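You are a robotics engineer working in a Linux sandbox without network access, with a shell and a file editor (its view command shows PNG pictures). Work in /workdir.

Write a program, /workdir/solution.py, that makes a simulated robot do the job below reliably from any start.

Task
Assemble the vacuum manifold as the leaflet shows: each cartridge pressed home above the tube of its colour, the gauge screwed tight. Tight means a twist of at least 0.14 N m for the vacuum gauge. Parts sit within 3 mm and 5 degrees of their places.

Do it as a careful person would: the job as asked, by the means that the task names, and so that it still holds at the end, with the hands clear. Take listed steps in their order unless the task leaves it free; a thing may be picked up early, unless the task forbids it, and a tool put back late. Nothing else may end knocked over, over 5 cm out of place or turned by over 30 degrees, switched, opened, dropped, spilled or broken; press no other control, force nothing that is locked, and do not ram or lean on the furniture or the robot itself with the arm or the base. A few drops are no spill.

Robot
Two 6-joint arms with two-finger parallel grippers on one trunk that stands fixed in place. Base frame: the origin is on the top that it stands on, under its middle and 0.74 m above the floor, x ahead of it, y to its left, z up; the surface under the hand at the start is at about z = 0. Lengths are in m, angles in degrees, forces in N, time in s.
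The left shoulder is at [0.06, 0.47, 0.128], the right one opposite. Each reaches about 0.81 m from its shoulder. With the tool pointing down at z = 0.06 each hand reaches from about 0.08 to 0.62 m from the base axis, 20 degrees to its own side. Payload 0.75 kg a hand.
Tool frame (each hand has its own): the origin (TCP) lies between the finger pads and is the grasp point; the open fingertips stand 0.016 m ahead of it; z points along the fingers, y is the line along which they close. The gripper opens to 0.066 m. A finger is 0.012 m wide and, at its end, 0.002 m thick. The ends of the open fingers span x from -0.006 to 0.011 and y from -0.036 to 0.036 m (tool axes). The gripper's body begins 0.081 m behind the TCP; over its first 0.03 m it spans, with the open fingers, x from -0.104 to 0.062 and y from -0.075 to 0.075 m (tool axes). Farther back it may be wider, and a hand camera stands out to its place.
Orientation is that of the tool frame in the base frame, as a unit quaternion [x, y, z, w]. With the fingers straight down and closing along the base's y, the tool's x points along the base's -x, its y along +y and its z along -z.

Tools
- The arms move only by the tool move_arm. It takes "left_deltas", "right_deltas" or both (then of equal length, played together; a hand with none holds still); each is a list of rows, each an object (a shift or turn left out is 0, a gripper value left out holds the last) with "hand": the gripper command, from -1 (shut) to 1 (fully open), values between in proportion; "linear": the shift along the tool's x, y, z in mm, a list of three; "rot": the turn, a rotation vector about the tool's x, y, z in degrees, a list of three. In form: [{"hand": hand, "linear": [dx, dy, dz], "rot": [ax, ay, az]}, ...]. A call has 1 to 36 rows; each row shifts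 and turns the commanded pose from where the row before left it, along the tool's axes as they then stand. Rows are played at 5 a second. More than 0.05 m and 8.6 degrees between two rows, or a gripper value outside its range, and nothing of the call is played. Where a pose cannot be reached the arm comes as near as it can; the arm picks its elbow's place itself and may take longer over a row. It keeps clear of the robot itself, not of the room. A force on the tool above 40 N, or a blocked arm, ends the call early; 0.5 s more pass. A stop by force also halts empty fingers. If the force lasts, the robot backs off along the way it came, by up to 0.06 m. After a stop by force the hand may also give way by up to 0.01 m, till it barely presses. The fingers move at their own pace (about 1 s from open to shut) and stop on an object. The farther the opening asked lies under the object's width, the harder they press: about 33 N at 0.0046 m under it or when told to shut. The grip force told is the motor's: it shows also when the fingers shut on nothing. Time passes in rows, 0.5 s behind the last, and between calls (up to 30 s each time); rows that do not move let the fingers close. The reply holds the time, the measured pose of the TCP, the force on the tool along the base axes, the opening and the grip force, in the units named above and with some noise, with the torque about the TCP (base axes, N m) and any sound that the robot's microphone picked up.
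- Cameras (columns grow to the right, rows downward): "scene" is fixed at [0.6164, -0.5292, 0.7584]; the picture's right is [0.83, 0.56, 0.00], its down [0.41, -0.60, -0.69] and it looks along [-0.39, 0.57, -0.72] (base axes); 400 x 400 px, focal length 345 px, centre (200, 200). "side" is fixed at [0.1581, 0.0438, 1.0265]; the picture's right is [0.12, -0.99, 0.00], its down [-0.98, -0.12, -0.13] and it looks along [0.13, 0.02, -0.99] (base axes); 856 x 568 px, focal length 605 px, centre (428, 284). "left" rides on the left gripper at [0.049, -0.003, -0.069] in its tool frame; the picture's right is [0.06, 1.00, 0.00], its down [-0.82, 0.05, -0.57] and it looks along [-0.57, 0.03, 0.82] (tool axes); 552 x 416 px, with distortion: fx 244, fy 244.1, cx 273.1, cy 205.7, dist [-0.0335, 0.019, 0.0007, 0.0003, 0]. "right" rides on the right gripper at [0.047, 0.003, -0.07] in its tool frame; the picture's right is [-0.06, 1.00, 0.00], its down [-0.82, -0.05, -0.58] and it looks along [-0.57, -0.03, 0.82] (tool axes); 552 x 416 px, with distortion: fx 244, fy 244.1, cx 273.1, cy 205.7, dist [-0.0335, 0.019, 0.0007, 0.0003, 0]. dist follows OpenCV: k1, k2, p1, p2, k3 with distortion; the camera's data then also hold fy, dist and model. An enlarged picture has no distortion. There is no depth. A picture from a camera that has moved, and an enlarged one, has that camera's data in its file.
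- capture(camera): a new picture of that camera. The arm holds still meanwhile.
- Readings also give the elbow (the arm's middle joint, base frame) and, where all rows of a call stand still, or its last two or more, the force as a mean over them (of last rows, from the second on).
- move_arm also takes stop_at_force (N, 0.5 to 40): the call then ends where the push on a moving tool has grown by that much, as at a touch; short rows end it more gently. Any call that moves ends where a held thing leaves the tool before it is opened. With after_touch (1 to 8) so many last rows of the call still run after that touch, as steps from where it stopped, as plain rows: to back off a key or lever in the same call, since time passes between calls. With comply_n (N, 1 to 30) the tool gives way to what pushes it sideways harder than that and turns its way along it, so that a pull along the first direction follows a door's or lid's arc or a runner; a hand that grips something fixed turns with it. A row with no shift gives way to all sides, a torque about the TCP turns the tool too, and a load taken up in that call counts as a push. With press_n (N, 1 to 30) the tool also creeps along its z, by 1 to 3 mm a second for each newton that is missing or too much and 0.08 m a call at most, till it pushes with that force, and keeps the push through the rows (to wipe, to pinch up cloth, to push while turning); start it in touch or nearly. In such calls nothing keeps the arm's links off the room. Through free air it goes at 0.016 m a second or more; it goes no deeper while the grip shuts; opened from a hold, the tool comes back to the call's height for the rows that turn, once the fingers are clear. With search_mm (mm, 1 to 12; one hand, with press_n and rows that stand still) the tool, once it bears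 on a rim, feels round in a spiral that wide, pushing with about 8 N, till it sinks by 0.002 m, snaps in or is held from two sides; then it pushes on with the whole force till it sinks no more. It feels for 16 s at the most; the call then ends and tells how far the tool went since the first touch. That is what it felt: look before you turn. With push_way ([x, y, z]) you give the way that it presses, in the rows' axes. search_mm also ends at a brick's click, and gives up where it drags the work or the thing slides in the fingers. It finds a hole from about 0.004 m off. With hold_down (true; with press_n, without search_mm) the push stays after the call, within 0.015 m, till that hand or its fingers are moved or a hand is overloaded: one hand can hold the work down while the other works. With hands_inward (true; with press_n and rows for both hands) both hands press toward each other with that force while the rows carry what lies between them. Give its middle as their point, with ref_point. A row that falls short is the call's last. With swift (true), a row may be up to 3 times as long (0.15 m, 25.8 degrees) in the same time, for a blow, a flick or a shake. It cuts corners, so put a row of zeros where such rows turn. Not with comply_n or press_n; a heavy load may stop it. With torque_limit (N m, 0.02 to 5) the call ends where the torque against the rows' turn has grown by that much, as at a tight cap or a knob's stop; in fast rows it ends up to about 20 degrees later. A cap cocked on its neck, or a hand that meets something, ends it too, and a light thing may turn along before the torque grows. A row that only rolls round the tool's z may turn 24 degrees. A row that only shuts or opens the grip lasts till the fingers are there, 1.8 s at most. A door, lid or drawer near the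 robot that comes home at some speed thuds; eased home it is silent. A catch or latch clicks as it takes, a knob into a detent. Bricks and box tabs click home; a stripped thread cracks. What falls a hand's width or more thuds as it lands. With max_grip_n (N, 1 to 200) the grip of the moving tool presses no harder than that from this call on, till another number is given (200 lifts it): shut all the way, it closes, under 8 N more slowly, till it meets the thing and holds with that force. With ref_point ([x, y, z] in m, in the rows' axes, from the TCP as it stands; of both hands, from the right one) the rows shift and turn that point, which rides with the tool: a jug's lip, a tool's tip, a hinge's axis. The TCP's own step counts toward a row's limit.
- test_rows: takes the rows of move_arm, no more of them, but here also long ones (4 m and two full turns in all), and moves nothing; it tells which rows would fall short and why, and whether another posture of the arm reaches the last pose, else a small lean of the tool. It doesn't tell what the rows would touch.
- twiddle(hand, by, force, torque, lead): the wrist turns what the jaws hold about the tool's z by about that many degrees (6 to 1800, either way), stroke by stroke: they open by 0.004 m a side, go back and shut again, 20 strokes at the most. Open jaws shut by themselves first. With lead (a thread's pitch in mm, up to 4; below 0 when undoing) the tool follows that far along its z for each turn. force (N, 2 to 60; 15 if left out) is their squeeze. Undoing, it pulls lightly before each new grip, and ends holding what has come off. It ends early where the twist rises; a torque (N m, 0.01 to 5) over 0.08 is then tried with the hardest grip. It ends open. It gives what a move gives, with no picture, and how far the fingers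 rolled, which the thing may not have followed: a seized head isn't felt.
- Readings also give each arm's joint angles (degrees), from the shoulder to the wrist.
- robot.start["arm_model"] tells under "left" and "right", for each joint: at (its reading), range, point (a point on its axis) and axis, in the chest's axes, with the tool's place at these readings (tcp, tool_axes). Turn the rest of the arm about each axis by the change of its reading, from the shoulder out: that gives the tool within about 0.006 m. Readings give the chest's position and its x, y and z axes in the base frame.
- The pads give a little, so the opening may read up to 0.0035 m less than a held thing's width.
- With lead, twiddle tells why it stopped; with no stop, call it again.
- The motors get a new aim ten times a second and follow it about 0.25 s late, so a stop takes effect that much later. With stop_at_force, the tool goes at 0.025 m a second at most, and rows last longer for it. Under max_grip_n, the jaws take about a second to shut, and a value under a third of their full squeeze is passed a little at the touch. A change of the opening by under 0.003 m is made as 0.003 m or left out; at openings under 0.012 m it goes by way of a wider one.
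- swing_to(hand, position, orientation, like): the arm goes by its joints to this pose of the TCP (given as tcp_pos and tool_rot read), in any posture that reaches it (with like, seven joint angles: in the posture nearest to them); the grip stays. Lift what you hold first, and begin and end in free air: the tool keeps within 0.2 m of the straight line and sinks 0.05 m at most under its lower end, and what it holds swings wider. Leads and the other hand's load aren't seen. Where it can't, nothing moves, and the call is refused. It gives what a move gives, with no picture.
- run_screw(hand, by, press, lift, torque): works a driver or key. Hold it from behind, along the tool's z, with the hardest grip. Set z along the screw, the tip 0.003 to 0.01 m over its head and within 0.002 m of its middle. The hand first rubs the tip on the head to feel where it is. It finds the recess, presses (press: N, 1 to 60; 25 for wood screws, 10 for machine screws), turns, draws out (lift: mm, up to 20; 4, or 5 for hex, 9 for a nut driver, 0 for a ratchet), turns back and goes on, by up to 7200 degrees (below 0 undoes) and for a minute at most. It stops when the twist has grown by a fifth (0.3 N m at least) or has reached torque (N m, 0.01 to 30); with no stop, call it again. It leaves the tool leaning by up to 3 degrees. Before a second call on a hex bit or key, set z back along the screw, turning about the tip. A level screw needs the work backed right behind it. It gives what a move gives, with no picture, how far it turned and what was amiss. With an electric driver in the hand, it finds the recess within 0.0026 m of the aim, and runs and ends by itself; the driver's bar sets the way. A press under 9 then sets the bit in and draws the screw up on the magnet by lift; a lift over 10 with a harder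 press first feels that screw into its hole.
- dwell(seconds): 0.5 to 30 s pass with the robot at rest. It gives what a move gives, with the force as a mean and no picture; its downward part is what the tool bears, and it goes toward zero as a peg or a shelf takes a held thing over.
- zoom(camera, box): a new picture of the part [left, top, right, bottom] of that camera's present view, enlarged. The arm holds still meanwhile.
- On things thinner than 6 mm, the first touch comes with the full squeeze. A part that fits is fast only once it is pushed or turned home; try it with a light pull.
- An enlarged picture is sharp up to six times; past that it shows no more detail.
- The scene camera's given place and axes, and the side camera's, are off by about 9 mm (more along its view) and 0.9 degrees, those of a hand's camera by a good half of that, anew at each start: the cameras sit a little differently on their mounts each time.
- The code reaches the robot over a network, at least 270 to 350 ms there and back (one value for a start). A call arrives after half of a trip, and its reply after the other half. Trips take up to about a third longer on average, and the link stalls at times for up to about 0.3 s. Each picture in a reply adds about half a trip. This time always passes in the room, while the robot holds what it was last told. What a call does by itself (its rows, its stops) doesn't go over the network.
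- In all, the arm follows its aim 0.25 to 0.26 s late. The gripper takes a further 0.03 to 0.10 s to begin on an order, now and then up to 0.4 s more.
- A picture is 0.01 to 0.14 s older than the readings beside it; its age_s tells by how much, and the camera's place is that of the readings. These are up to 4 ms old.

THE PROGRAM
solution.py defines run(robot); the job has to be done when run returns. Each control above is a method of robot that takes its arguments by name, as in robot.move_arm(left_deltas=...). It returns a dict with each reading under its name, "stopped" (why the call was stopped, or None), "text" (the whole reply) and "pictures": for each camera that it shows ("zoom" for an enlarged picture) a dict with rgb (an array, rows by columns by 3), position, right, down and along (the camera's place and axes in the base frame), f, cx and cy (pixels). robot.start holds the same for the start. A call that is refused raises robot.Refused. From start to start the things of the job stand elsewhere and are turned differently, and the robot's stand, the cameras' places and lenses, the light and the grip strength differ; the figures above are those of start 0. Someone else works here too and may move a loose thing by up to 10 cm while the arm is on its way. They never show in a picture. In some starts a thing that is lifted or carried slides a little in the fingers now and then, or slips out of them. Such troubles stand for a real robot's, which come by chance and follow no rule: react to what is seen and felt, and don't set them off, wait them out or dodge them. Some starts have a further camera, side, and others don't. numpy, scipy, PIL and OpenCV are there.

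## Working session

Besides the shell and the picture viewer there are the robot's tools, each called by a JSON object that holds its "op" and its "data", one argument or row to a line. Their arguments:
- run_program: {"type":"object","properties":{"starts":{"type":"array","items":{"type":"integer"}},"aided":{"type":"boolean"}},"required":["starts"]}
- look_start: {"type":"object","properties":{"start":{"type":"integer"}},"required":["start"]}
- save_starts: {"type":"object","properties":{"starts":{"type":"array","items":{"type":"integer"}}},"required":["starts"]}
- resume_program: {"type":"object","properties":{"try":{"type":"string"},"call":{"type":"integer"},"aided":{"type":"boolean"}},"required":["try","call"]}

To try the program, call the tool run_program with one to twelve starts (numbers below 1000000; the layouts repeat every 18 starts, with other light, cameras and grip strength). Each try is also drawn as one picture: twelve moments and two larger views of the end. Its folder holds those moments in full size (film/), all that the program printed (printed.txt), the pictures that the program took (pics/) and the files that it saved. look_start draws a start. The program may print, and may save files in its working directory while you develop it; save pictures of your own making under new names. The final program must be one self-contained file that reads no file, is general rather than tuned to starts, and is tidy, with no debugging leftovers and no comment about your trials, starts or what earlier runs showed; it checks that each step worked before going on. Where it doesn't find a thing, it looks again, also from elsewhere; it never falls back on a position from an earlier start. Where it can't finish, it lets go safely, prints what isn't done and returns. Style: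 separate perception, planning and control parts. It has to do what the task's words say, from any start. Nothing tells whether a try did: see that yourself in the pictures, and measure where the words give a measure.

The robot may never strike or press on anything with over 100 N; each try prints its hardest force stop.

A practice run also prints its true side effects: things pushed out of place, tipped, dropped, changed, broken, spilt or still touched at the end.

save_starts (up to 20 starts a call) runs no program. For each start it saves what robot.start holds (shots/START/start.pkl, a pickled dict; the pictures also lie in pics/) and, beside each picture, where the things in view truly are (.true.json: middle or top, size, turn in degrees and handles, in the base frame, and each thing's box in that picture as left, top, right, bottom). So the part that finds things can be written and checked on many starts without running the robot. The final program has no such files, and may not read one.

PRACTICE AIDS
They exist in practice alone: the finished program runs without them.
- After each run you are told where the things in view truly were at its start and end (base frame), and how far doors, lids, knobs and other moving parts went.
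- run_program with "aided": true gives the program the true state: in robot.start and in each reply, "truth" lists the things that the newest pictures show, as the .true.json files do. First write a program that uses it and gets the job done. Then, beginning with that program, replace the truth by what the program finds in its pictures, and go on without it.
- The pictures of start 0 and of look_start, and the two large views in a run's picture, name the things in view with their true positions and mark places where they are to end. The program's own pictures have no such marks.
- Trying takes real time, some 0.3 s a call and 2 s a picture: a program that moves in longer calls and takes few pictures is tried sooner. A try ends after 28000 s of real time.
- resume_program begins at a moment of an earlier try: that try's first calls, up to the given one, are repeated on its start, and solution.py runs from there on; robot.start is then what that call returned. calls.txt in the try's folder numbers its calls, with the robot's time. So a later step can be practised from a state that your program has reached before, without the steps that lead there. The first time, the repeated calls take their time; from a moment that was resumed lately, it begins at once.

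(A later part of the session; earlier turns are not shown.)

```bash
cd /workdir && python3 -c "
import pickle, cv2, numpy as np
ims=[]
for s in range(18):
    st=pickle.load(open(f'shots/{s}/start.pkl','rb'))
    im=st['pictures']['scene']['rgb'].copy()
    cv2.putText(im,str(s),(5,25),0,0.9,(255,0,0),2)
    ims.append(im)
    print(s,{c:(p['rgb'].shape,p['f'],np.round(p['position'],2).tolist()) for c,p in st['pictures'].items() if c in ('scene','side')})
for k in range(2):
    m=np.vstack([np.hstack(ims[9*k+3*r:9*k+3*r+3]) for r in range(3)])
    cv2.imwrite(f'pics/m_scene{k}.png',m[:,:,::-1])
"
```

```text
0 {'scene': ((400, 400, 3), 344.8, [0.62, -0.53, 0.76]), 'side': ((568, 856, 3), 605.4, [0.16, 0.04, 1.03])}
1 {'scene': ((400, 400, 3), 528.9, [-0.39, 0.87, 0.94]), 'side': ((568, 856, 3), 627.4, [-0.36, -0.37, 0.83])}
2 {'scene': ((400, 400, 3), 393.9, [-0.17, -0.53, 0.96]), 'side': ((568, 856, 3), 780.3, [-0.06, 0.81, 1.23])}
3 {'scene': ((400, 400, 3), 549.5, [-0.25, 0.73, 1.21]), 'side': ((568, 856, 3), 780.3, [-0.17, -0.43, 0.94])}
4 {'scene': ((400, 400, 3), 549.5, [-0.5, 0.98, 1.37]), 'side': ((568, 856, 3), 544.0, [0.6, -0.48, 0.79])}
5 {'scene': ((400, 400, 3), 496.3, [-0.46, 0.8, 0.94]), 'side': ((568, 856, 3), 780.3, [-0.1, -0.78, 0.94])}
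6 {'scene': ((400, 400, 3), 465.5, [-0.15, 0.48, 0.92]), 'side': ((568, 856, 3), 780.3, [-0.45, 0.87, 1.49])}
7 {'scene': ((400, 400, 3), 549.5, [-0.55, -1.15, 1.06]), 'side': ((568, 856, 3), 673.4, [-0.24, 0.64, 0.72])}
8 {'scene': ((400, 400, 3), 378.3, [-0.22, -0.52, 0.83]), 'side': ((568, 856, 3), 780.3, [0.43, -1.16, 1.33])}
9 {'scene': ((400, 400, 3), 549.5, [-0.37, 0.59, 1.06]), 'side': ((568, 856, 3), 614.7, [0.63, -0.43, 0.81])}
10 {'scene': ((400, 400, 3), 354.9, [-0.06, 0.71, 0.82]), 'side': ((568, 856, 3), 780.3, [-0.7, 1.02, 1.27])}
11 {'scene': ((400, 400, 3), 467.9, [-0.26, 0.56, 1.28]), 'side': ((568, 856, 3), 665.2, [0.5, 0.47, 1.0])}
12 {'scene': ((400, 400, 3), 380.0, [-0.17, 0.66, 0.75]), 'side': ((568, 856, 3), 666.8, [0.13, -0.76, 0.75])}
13 {'scene': ((400, 400, 3), 549.5, [-0.67, 0.82, 1.34]), 'side': ((568, 856, 3), 657.5, [-0.27, 0.46, 0.81])}
14 {'scene': ((400, 400, 3), 398.0, [-0.15, -0.49, 0.87]), 'side': ((568, 856, 3), 720.1, [0.64, -0.66, 1.14])}
15 {'scene': ((400, 400, 3), 534.5, [-0.15, 0.77, 1.18]), 'side': ((568, 856, 3), 780.3, [-0.46, 1.34, 1.04])}
16 {'scene': ((400, 400, 3), 433.1, [-0.19, 0.51, 0.88]), 'side': ((568, 856, 3), 780.3, [-0.46, 0.83, 1.51])}
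17 {'scene': ((400, 400, 3), 487.6, [-0.26, -0.47, 0.83]), 'side': ((568, 856, 3), 780.3, [-0.16, 0.82, 1.07])}
```

View /workdir/pics/m_scene0.png

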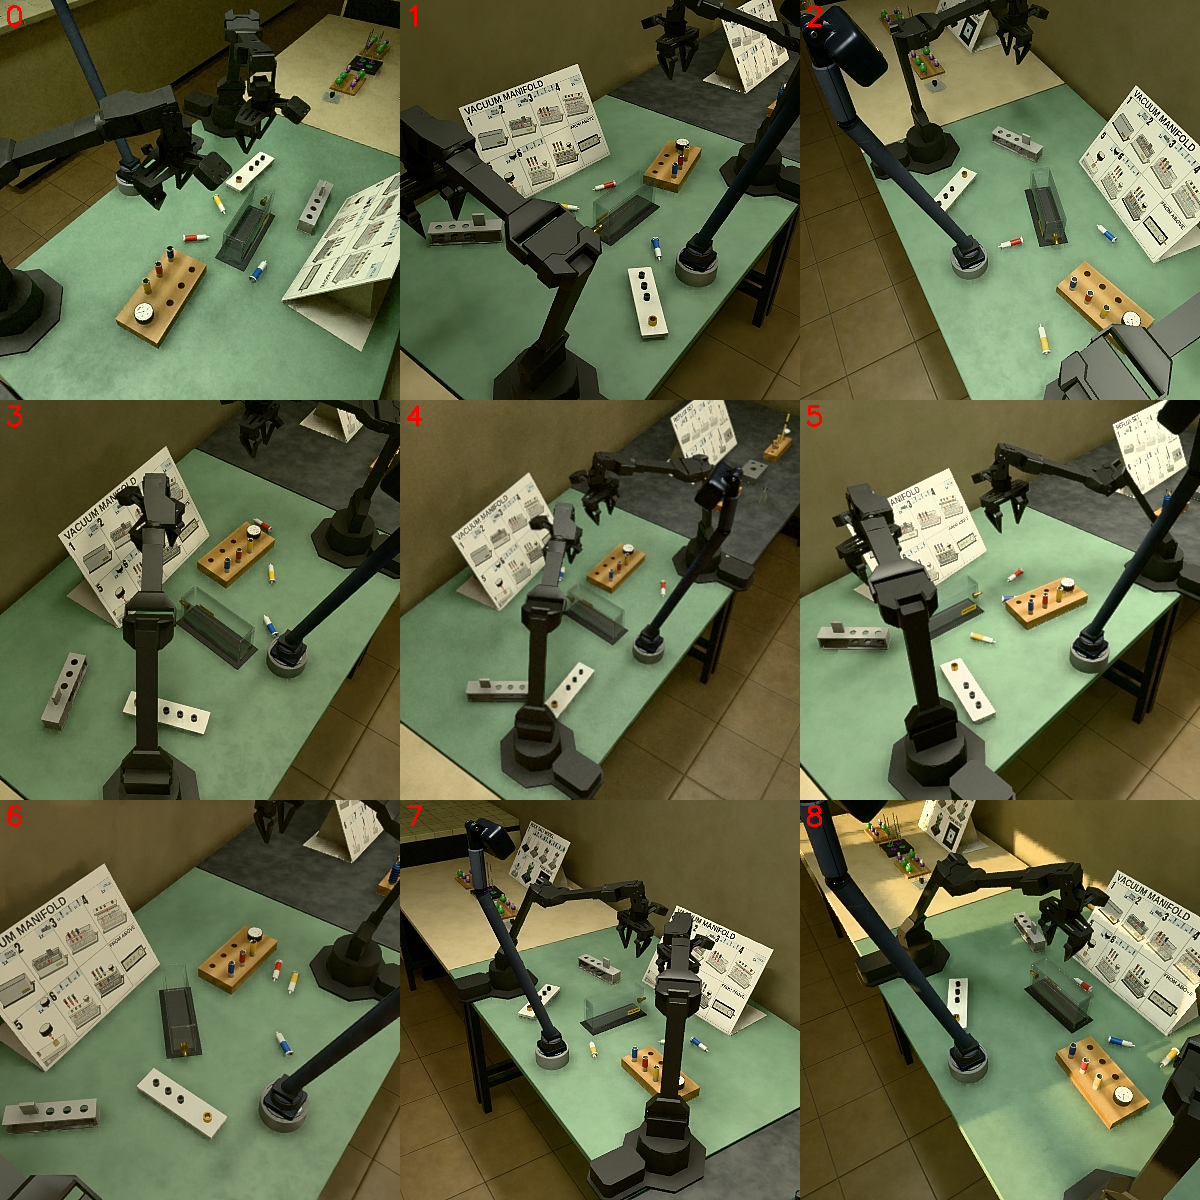

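View /workdir/pics/m_scene1.png

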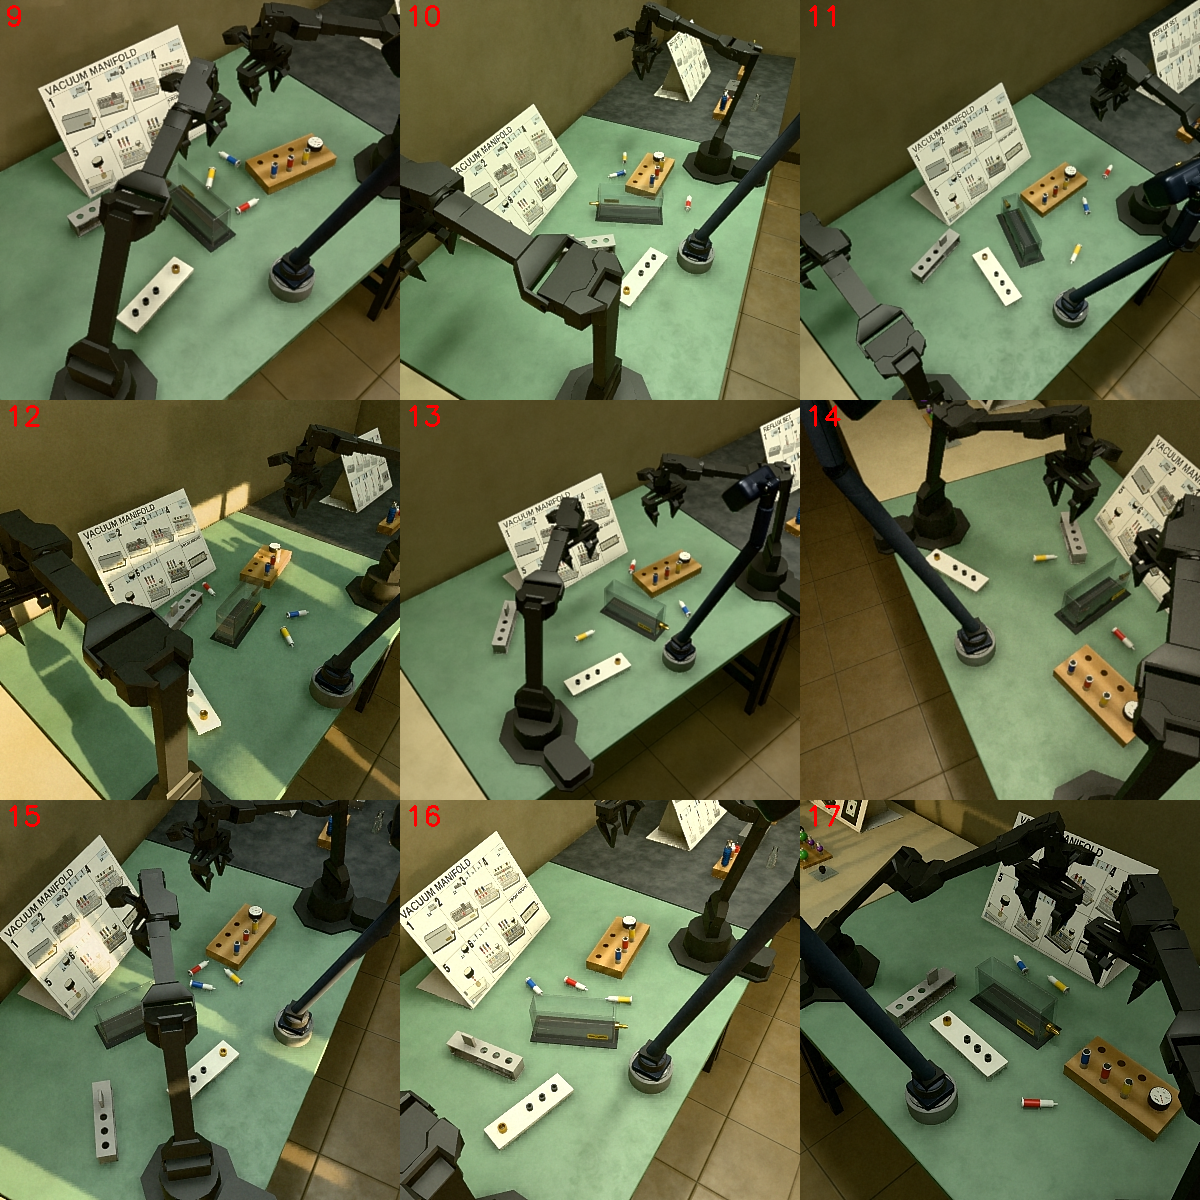

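```bash
cd /workdir && cat > solution.py <<'EOF'
import numpy as np, cv2, pickle
def proj(p, X):
    d=np.array(X)-p['position']
    z=d@p['along']
    return p['cx']+p['f']*(d@p['right'])/z, p['cy']+p['f']*(d@p['down'])/z, z
def run(robot):
    st=robot.start
    print([t['name'] for t in st.get('truth',[])] if isinstance(st.get('truth'),list) else st.get('truth'))
    p=st['pictures']['side']
    r=robot.zoom(camera='side',box=[20,60,420,460])
    print(r['text']); print({k:(v.shape if k=='rgb' else v) for k,v in r['pictures']['zoom'].items()})
    for t in st['truth']:
        if t['name'] in ('manifold tank','collection rack','manifold lid','cartridge stand','red cartridge'):
            for cam in ('side','scene'):
                u,v,z=proj(st['pictures'][cam],t['centre'])
                h=st['pictures'][cam]['f']*max(t['size'])*0.65/z
                try:
                    r=robot.zoom(camera=cam,box=[int(u-h),int(v-h),int(u+h),int(v+h)])
                    print(t['name'],cam,r['time_s'] if 'time_s' in r else None,r['pictures']['zoom']['rgb'].shape,r['pictures']['zoom']['f'])
                except robot.Refused as e: print(e)
    r=robot.zoom(camera='scene',box=[0,40,170,280])
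EOF
python3 -c "
import pickle, cv2
st=pickle.load(open('shots/17/start.pkl','rb'))
ims=[pickle.load(open(f'shots/{s}/start.pkl','rb'))['pictures']['side']['rgb'] for s in (6,16,11,1)]
import numpy as np
cv2.imwrite('pics/m_side.png',np.vstack([np.hstack(ims[:2]),np.hstack(ims[2:])])[:,:,::-1])
"
```

```text
(no output)
```

View /workdir/pics/m_side.png

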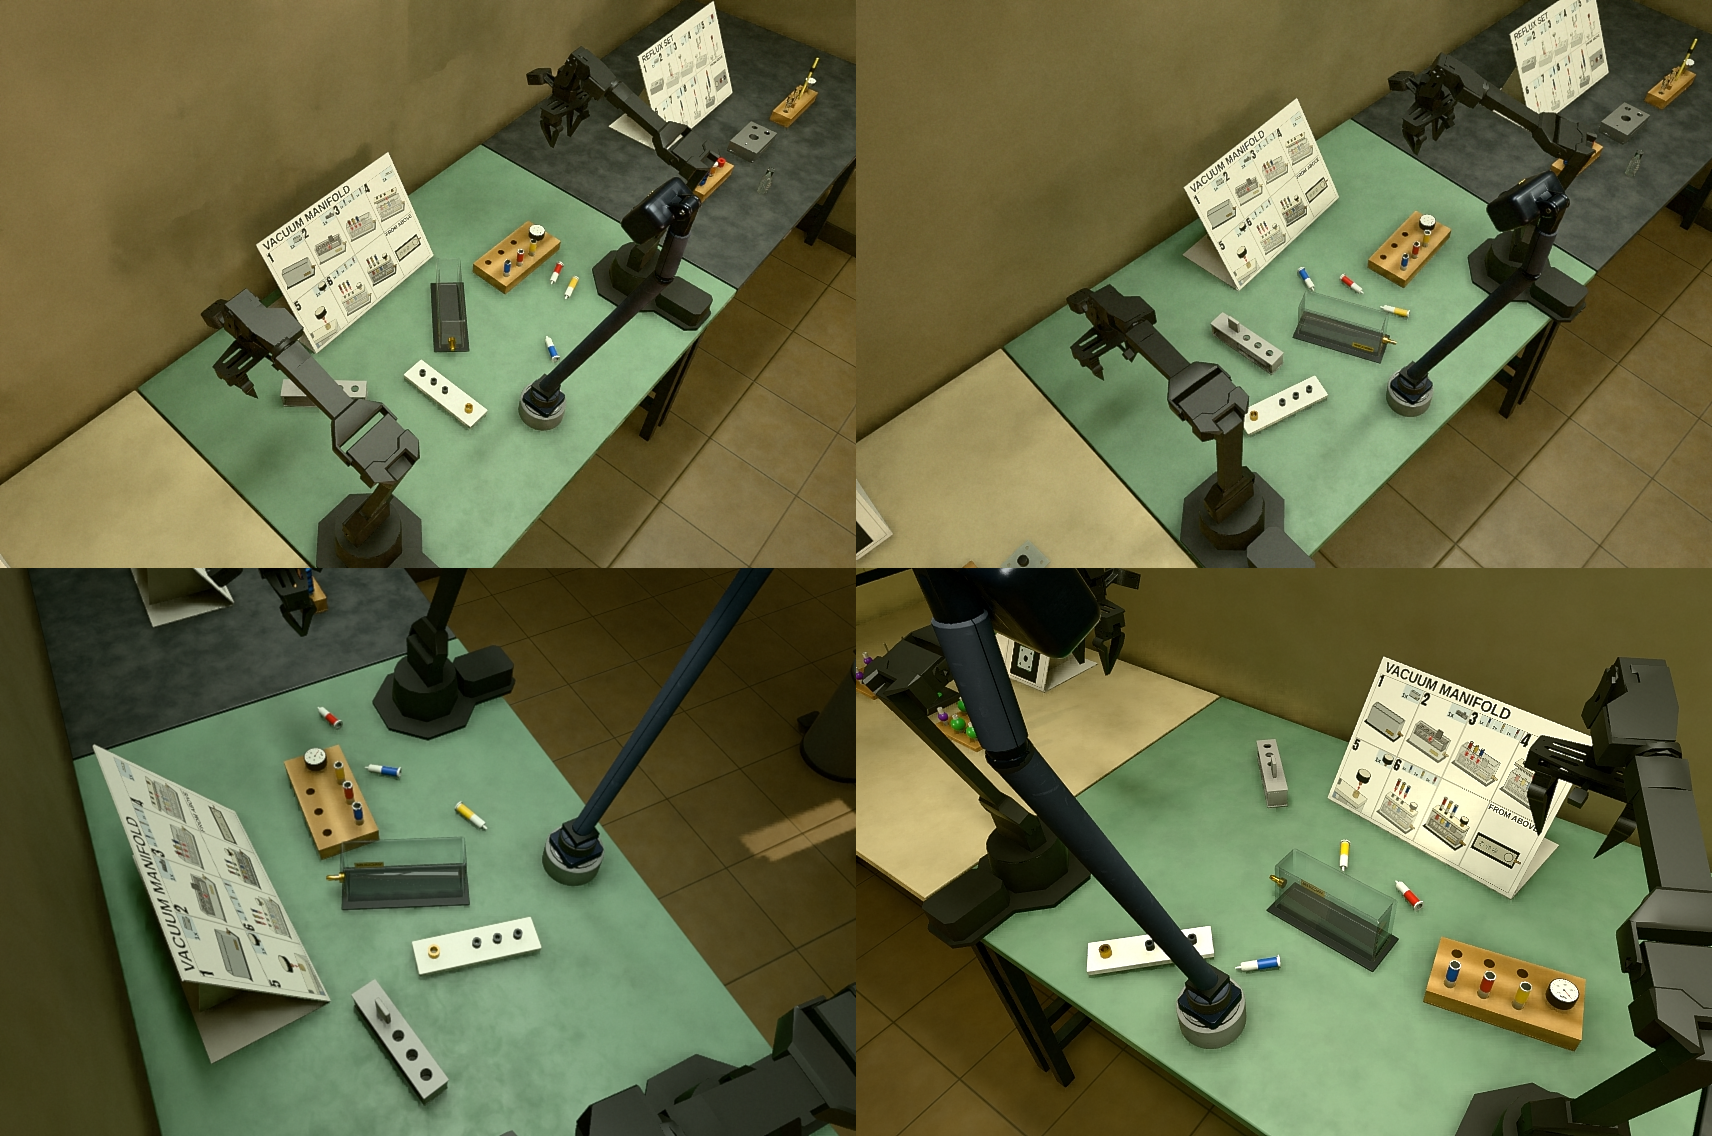

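```bash
cd /workdir && cat > solution.py <<'EOF'
import numpy as np, cv2, pickle
def proj(p, X):
    d=np.array(X)-p['position']
    z=d@p['along']
    return p['cx']+p['f']*(d@p['right'])/z, p['cy']+p['f']*(d@p['down'])/z, z
def run(robot):
    st=robot.start
    print(st.get('truth'))
    r=robot.zoom(camera='side',box=[460,80,730,340])
    print(r['text']); print({k:(v.shape if k=='rgb' else v) for k,v in r['pictures']['zoom'].items()})
    for b in ([490,95,610,215],[560,120,680,240],[465,175,585,295],[550,210,670,330]):
        r=robot.zoom(camera='side',box=b)
    for t in st['truth']:
        if t['name'] in ('manifold tank','collection rack','manifold lid','cartridge stand','red cartridge'):
            for cam in ('side','scene'):
                u,v,z=proj(st['pictures'][cam],t['centre'])
                h=st['pictures'][cam]['f']*max(t['size'])*0.65/z
                try:
                    r=robot.zoom(camera=cam,box=[int(u-h),int(v-h),int(u+h),int(v+h)])
                    print(t['name'],cam,r['time_s'] if 'time_s' in r else None,r['pictures']['zoom']['rgb'].shape,r['pictures']['zoom']['f'])
                except robot.Refused as e: print(e)
EOF
```

```text
(no output)
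```

{"op": "run_program", "data": {
  "starts": [1],
  "aided": true
}}

```text
start 1: the program ran to its end; ended at 7 s after 15 calls; force stops 0; side effects: none; picture: runs/002_start1/film.png
truly, at the start (base frame, m): manifold tank middle [0.254, -0.043, 0.053], turned 87.0 degrees; collection rack middle [0.531, 0.261, 0.042], turned -138.0 degrees; manifold lid middle [0.038, 0.158, 0.016], turned 134.0 degrees; red collection tube middle [0.243, -0.321, 0.042], turned -78.0 degrees; yellow collection tube middle [0.253, -0.37, 0.042], turned -78.0 degrees; blue collection tube middle [0.232, -0.272, 0.042], turned -78.0 degrees; vacuum gauge middle [0.294, -0.418, 0.04], turned -78.0 degrees; red cartridge middle [0.385, -0.132, 0.008], turned -24.0 degrees; yellow cartridge middle [0.403, 0.008, 0.009], turned -153.0 degrees; blue cartridge middle [0.113, -0.002, 0.009], turned 133.0 degrees; cartridge stand middle [0.278, -0.344, 0.016], turned -78.0 degrees
truly, at the end (base frame, m): manifold tank middle [0.254, -0.043, 0.053], turned 87.0 degrees; collection rack middle [0.531, 0.261, 0.042], turned -138.0 degrees; manifold lid middle [0.038, 0.158, 0.016], turned 134.0 degrees; red collection tube middle [0.243, -0.321, 0.042], turned -78.0 degrees; yellow collection tube middle [0.253, -0.37, 0.042], turned -78.0 degrees; blue collection tube middle [0.232, -0.272, 0.042], turned -78.0 degrees; vacuum gauge middle [0.294, -0.418, 0.04], turned -78.0 degrees; red cartridge middle [0.385, -0.132, 0.008], turned -24.0 degrees; yellow cartridge middle [0.403, 0.008, 0.009], turned -153.0 degrees; blue cartridge middle [0.113, -0.002, 0.009], turned 133.0 degrees; cartridge stand middle [0.278, -0.344, 0.016], turned -78.0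 degrees
[{'name': 'manifold tank', 'centre': [0.254, -0.043, 0.053], 'size': [0.238, 0.084, 0.106], 'yaw': 87.0, 'tilt': 0, 'foot_top_z': [0.0, 0.106]}, {'name': 'collection rack', 'centre': [0.531, 0.261, 0.042], 'size': [0.185, 0.043, 0.083], 'yaw': -138.0, 'tilt': 0, 'foot_top_z': [0.0, 0.083]}, {'name': 'manifold lid', 'centre': [0.038, 0.158, 0.016], 'size': [0.2, 0.058, 0.032], 'yaw': 134.0, 'tilt': 0, 'foot_top_z': [0.0, 0.032]}, {'name': 'red collection tube', 'centre': [0.243, -0.321, 0.042], 'size': [0.016, 0.016, 0.075], 'yaw': -78.0, 'tilt': 0, 'foot_top_z': [0.004, 0.079]}, {'name': 'yellow collection tube', 'centre': [0.253, -0.37, 0.042], 'size': [0.016, 0.016, 0.075], 'yaw': -78.0, 'tilt': 0, 'foot_top_z': [0.004, 0.079]}, {'name': 'blue collection tube', 'centre': [0.232, -0.272, 0.042], 'size': [0.016, 0.016, 0.075], 'yaw': -78.0, 'tilt': 0, 'foot_top_z': [0.004, 0.079]}, {'name': 'vacuum gauge', 'centre': [0.294, -0.418, 0.04], 'size': [0.042, 0.042, 0.038], 'yaw': -78.0, 'tilt': 0, 'foot_top_z': [0.021, 0.059]}, {'name': 'red cartridge', 'centre': [0.385, -0.132, 0.008], 'size': [0.021, 0.021, 0.071], 'yaw': -24.0, 'tilt': 88, 'foot_top_z': [-0.007, 0.024]}, {'name': 'yellow cartridge', 'centre': [0.403, 0.008, 0.009], 'size': [0.021, 0.021, 0.071], 'yaw': -153.0, 'tilt': 87, 'foot_top_z': [-0.003, 0.021]}, {'name': 'blue cartridge', 'centre': [0.113, -0.002, 0.009], 'size': [0.021, 0.021, 0.071], 'yaw': 133.0, 'tilt': 87, 'foot_top_z': [-0.003, 0.021]}, {'name': 'cartridge stand', 'centre': [0.278, -0.344, 0.016], 'size': [0.22, 0.11, 0.032], 'yaw': -78.0, 'tilt': 0, 'foot_top_z': [0.0, 0.032]}]
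2.18 times; it has an f, cx and cy of its own
{'position': array([-0.3593, -0.3736,  0.8301]), 'right': array([ 0.5571, -0.8305,  0.    ]), 'down': array([-0.5677, -0.3809, -0.7298]), 'along': array([ 0.6061,  0.4066, -0.6837]), 'f': 1370.6, 'cx': 63.2, 'cy': 445.7, 'age_s': 0.095, 'rgb': (568, 856, 3)}
manifold tank side None (568, 856, 3) 1905.6
manifold tank scene None (400, 400, 3) 1839.7
collection rack side None (568, 856, 3) 3153.5
collection rack scene None (400, 400, 3) 2274.8
manifold lid side None (568, 856, 3) 2213.3
manifold lid scene None (400, 400, 3) 1872.2
red cartridge side None (568, 856, 3) 6852.8
red cartridge scene None (400, 400, 3) 6824.5
cartridge stand side None (568, 856, 3) 1895.5
cartridge stand scene None (400, 400, 3) 2299.6
```

```bash
cd /workdir && ls runs/002_start1 runs/002_start1/pics; cat runs/002_start1/calls.txt
```

```text
runs/002_start1:
calls.txt
film
film.png
pics
printed.txt
solution.py

runs/002_start1/pics:
000_left.json
000_left.png
000_right.json
000_right.png
000_scene.json
000_scene.png
000_side.json
000_side.png
001_zoom.json
001_zoom.png
002_zoom.json
002_zoom.png
003_zoom.json
003_zoom.png
004_zoom.json
004_zoom.png
005_zoom.json
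005_zoom.png
006_zoom.json
006_zoom.png
007_zoom.json
007_zoom.png
008_zoom.json
008_zoom.png
009_zoom.json
009_zoom.png
010_zoom.json
010_zoom.png
011_zoom.json
011_zoom.png
012_zoom.json
012_zoom.png
014_zoom.json
014_zoom.png
015_zoom.json
015_zoom.png
016_zoom.json
016_zoom.png
1 0.2 s zoom
2 0.7 s zoom
3 1.2 s zoom
4 1.6 s zoom
5 2.1 s zoom
6 2.6 s zoom
7 3.1 s zoom
8 3.5 s zoom
9 4.0 s zoom
10 4.4 s zoom
11 5.0 s zoom
12 5.4 s zoom
13 5.9 s zoom
14 6.4 s zoom
15 6.9 s zoom
```

View /workdir/runs/002_start1/pics/002_zoom.png

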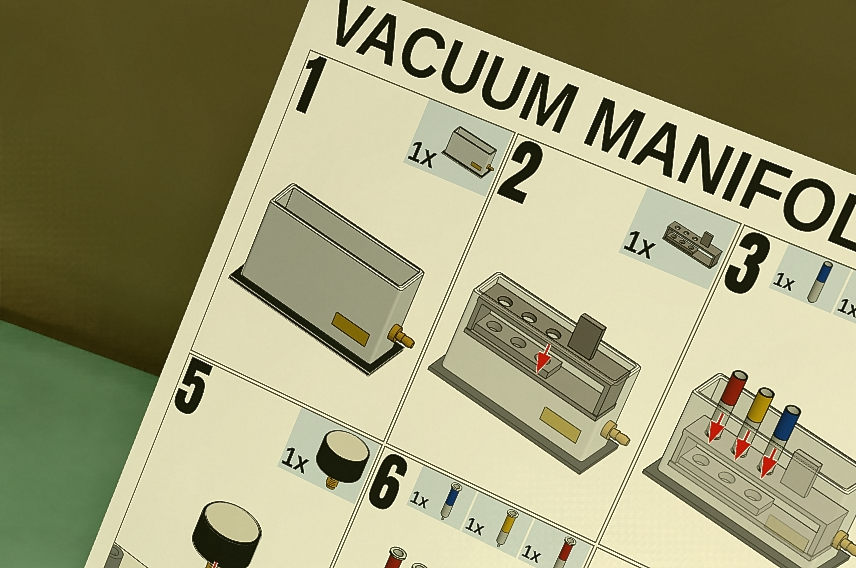

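View /workdir/runs/002_start1/pics/003_zoom.png

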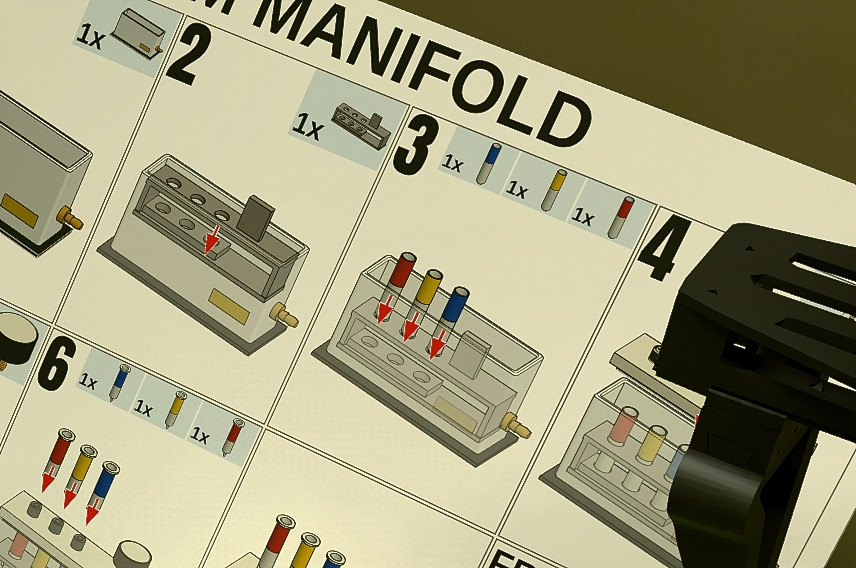

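View /workdir/runs/002_start1/pics/004_zoom.png

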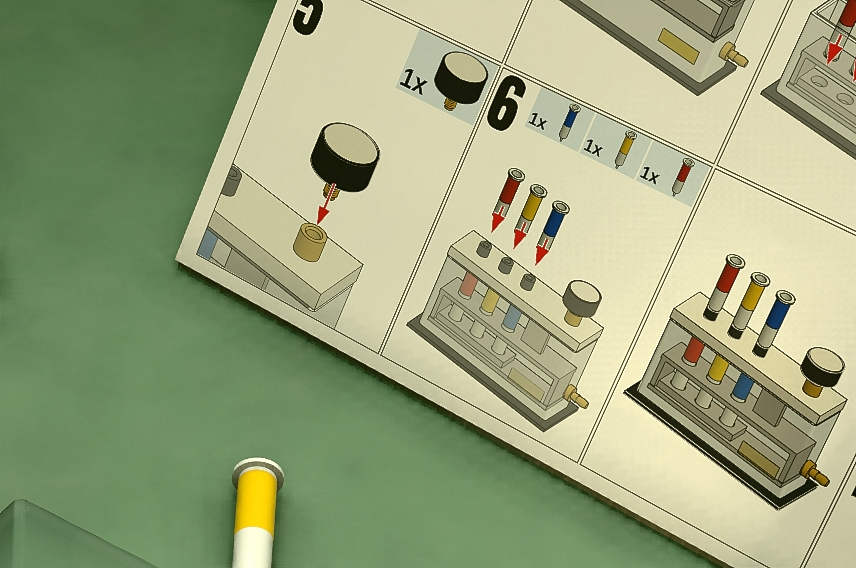

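View /workdir/runs/002_start1/pics/005_zoom.png

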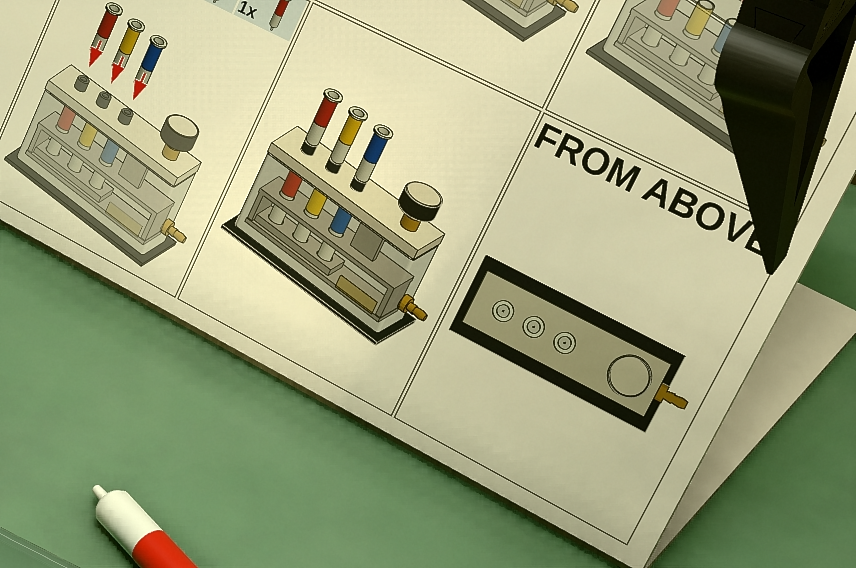

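```bash
cd /workdir && python3 -c "
import cv2, numpy as np
P='runs/002_start1/pics/%03d_zoom.png'
a=[cv2.imread(P%i) for i in (6,8,10,15)]
cv2.imwrite('pics/t.png',np.vstack([np.hstack(a[:2]),np.hstack(a[2:])]))
a=[cv2.imread(P%i) for i in (7,9,11,14,16)]
print([x.shape for x in a])
b=cv2.resize(cv2.imread(P%12),(603,400))[:,100:500]
cv2.imwrite('pics/t2.png',np.vstack([np.hstack(a[:3]),np.hstack(a[3:]+[b])]))
"
```

```text
[(400, 400, 3), (400, 400, 3), (400, 400, 3), (400, 400, 3), (400, 400, 3)]
```

View /workdir/pics/t.png

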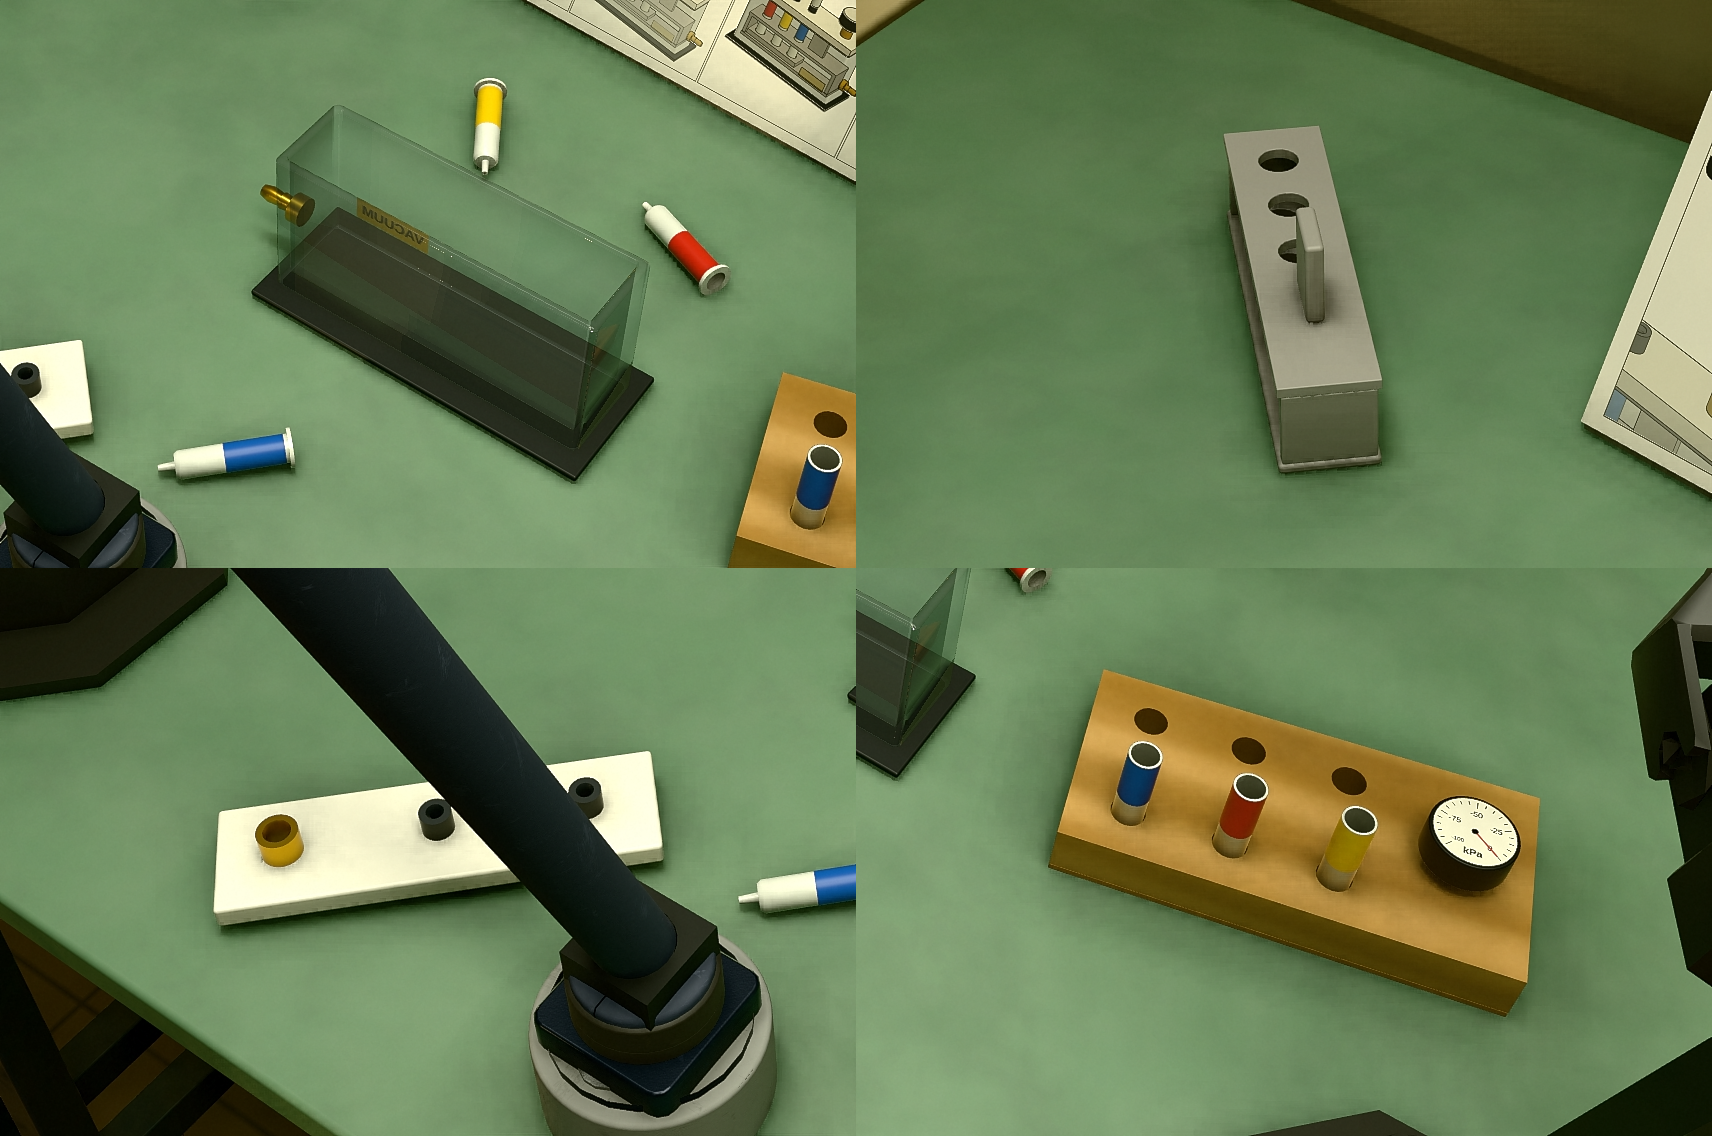

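View /workdir/pics/t2.png

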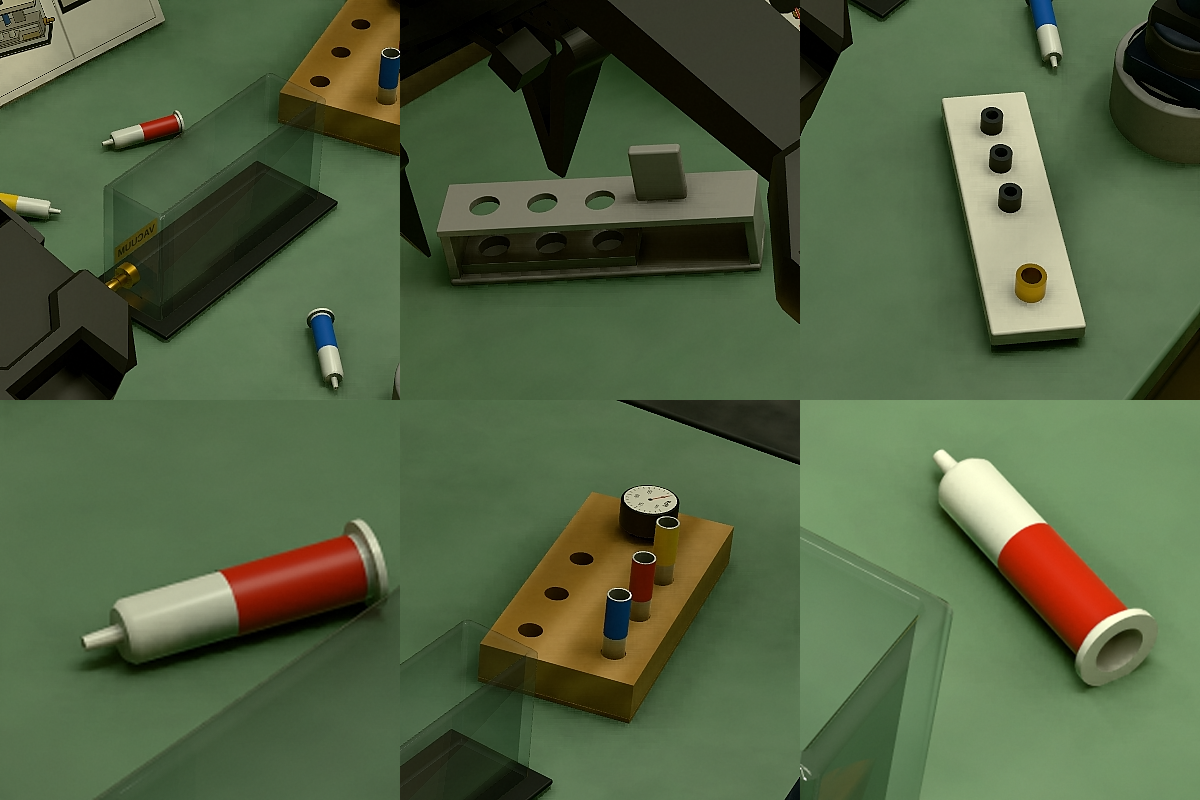

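```bash
cd /workdir && cat > solution.py <<'EOF'
import numpy as np, cv2, pickle, time
from scipy.spatial.transform import Rotation as Rot
def show(tag,r,h='right'):
    print(tag, r.get('time_s'), r[h+'_tcp_pos'], np.round(Rot.from_quat(r[h+'_tool_rot']).as_euler('xyz',degrees=True),2), r[h+'_contact_force'], r[h+'_finger_gap'], r[h+'_joint angles'], r['stopped'], list(r['pictures']))
def run(robot):
    st=robot.start
    print([m for m in dir(robot) if not m.startswith('_')])
    show('start',st)
    t=time.time()
    r=robot.move_arm(right_deltas=[{}]); show('still',r); print(r['text']); print(r.keys(), time.time()-t)
    print(repr(r['right_tcp_pos']), repr(r['right_tool_rot']))
    for i in range(3):
        r=robot.move_arm(right_deltas=[{}]); show('still',r)
    for d in ([0,0,30],[0,0,-30],[30,0,0],[-30,0,0],[0,30,0],[0,-30,0]):
        r=robot.move_arm(right_deltas=[{'linear':d}]); show(str(d),r)
        r=robot.dwell(seconds=0.5); show('  dwell',r)
    for d in ([1,0,0],[-1,0,0],[0,1,0],[0,-1,0],[0,0,1],[0,0,-1]):
        for i in range(8):
            r=robot.move_arm(right_deltas=[{'linear':d}]); show(str(d),r)
    r=robot.test_rows(right_deltas=[{'linear':[0,0,100]},{'rot':[0,90,0]},{'linear':[0,0,700]}]); print(r)
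    t=time.time()
    r=robot.capture(camera='right'); print(r.keys(), r['text'], time.time()-t)
    for g in (0.5,0,-0.5,-0.8,-1):
        r=robot.move_arm(right_deltas=[{'hand':g}]); show('hand %s'%g,r); print(r['right_grip_force'])
        r=robot.capture(camera='right')
    r=robot.swing_to(hand='right',position=[0.3,-0.25,0.2],orientation=[0,1,0,0]); show('swing',r); print(r['text'])
    r=robot.move_arm(right_deltas=[{}]); show('still',r)
EOF
```

```text
(no output)
```

{"op": "run_program", "data": {
  "starts": [1]
}}

```text
start 1: the program ran to its end; ended at 80 s after 78 calls; force stops 0; side effects: none; picture: runs/003_start1/film.png
truly, at the start (base frame, m): manifold tank middle [0.254, -0.043, 0.053], turned 87.0 degrees; collection rack middle [0.531, 0.261, 0.042], turned -138.0 degrees; manifold lid middle [0.038, 0.158, 0.016], turned 134.0 degrees; red collection tube middle [0.243, -0.321, 0.042], turned -78.0 degrees; yellow collection tube middle [0.253, -0.37, 0.042], turned -78.0 degrees; blue collection tube middle [0.232, -0.272, 0.042], turned -78.0 degrees; vacuum gauge middle [0.294, -0.418, 0.04], turned -78.0 degrees; red cartridge middle [0.385, -0.132, 0.008], turned -24.0 degrees; yellow cartridge middle [0.403, 0.008, 0.009], turned -153.0 degrees; blue cartridge middle [0.113, -0.002, 0.009], turned 133.0 degrees; cartridge stand middle [0.278, -0.344, 0.016], turned -78.0 degrees
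truly, at the end (base frame, m): manifold tank middle [0.254, -0.043, 0.053], turned 87.0 degrees; collection rack middle [0.531, 0.261, 0.042], turned -138.0 degrees; manifold lid middle [0.038, 0.158, 0.016], turned 134.0 degrees; red collection tube middle [0.243, -0.321, 0.042], turned -78.0 degrees; yellow collection tube middle [0.253, -0.37, 0.042], turned -78.0 degrees; blue collection tube middle [0.232, -0.272, 0.042], turned -78.0 degrees; vacuum gauge middle [0.294, -0.418, 0.04], turned -78.0 degrees; red cartridge middle [0.385, -0.132, 0.008], turned -24.0 degrees; yellow cartridge middle [0.403, 0.008, 0.009], turned -153.0 degrees; blue cartridge middle [0.113, -0.002, 0.009], turned 133.0 degrees; cartridge stand middle [0.278, -0.344, 0.016], turned -78.0 degrees; leaflet middle [0.605, -0.095, 0.133], turned -99.0 degrees
.0, 87.7, 0.2, 107.3, 27.6] None []
[0, 0, -1] 67.2 [0.299, -0.3446, 0.3199] [-179.77   -0.69  180.  ] [-2.0, -0.9, -5.0] 0.0659 [27.6, -14.0, 0.0, 87.3, 0.2, 107.4, 27.6] None []
[0, 0, -1] 68.2 [0.2986, -0.3448, 0.3218] [-179.77   -0.57  180.  ] [-2.9, -1.4, -5.7] 0.0659 [27.6, -14.0, 0.0, 87.0, 0.2, 107.7, 27.6] None []
{'stopped': None, 'text': 'right hand would fall short: row 2, 3 (row 2: joint 5 at its end (1 is at the shoulder); short by 0.001 m and 41.0 degrees; another posture of the arm reaches the last pose)', 'right hand would fall short': 'row 2, 3 (row 2: joint 5 at its end (1 is at the shoulder); short by 0.001 m and 41.0 degrees; another posture of the arm reaches the last pose)', 'pictures': {}}
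dict_keys(['stopped', 'text', 'taken', 'pictures']) taken 1.6790056228637695
hand 0.5 70.3 [0.2981, -0.3449, 0.3226] [-179.66   -0.57 -179.89] [-4.1, -1.7, -5.7] 0.0499 [27.8, -14.0, 0.0, 86.8, -0.1, 108.0, 27.6] None []
0.1
hand 0 72.0 [0.2981, -0.3447, 0.3228] [-179.66   -0.57 -179.89] [0.2, 1.5, 0.7] 0.033 [27.8, -14.0, 0.0, 86.8, 0.0, 108.0, 27.6] None []
0.0
hand -0.5 73.6 [0.298, -0.3446, 0.3228] [-179.66   -0.57 -179.89] [-0.2, 1.2, 0.5] 0.017 [27.8, -14.0, 0.0, 86.8, 0.0, 108.0, 27.6] None []
0.1
hand -0.8 75.5 [0.298, -0.3444, 0.3228] [-179.66   -0.57 -179.89] [0.6, 0.5, 1.5] 0.0061 [27.8, -14.0, 0.0, 86.8, 0.1, 107.9, 27.6] None []
0.0
hand -1 77.2 [0.2984, -0.3451, 0.3228] [-179.77   -0.57 -179.89] [-0.7, 0.9, 0.4] 0.0 [27.6, -14.1, 0.0, 86.8, 0.1, 107.9, 27.5] None []
26.3
swing 79.2 [0.2993, -0.251, 0.1992] [ 180.     -0.23 -179.89] [0.4, 0.3, 3.6] 0.0 [42.4, -6.1, 0.0, 102.6, 0.2, 83.8, 42.2] None []
time_s: 79.2
left_tcp_pos: [0.3005, 0.4702, 0.3188]
left_tool_rot: [-0.001, 1.0, 0.001, -0.006]
left_contact_force: [-0.1, 0.1, 0.2]
left_ft_torque: [-0.01, 0.01, 0.0]
left_finger_gap: 0.0659
left_grip_force: 0.1
left_joint angles: [0.0, -19.5, 0.0, 92.5, -0.1, 107.7, 0.1]
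left_elbow: [0.0161, 0.4699, 0.4311]
right_tcp_pos: [0.2993, -0.251, 0.1992]
right_tool_rot: [-0.001, 1.0, 0.0, -0.002]
right_contact_force: [0.4, 0.3, 3.6]
right_ft_torque: [-0.15, 0.14, -0.01]
right_finger_gap: 0.0
right_grip_force: 26.0
right_joint angles: [42.4, -6.1, 0.0, 102.6, 0.2, 83.8, 42.2]
right_elbow: [0.0799, -0.4521, 0.433]
chest position: [0.0001, -0.0, 0.128]
chest axes: [[1.0, 0.0, 0.0], [0.0, 1.0, 0.0], [0.0, 0.0, 1.0]]
still 80.3 [0.2993, -0.2509, 0.1986] [ 180.     -0.23 -179.89] [1.3, 0.3, 3.7] 0.0 [42.4, -6.1, 0.0, 102.7, 0.2, 83.7, 42.2] None []
```

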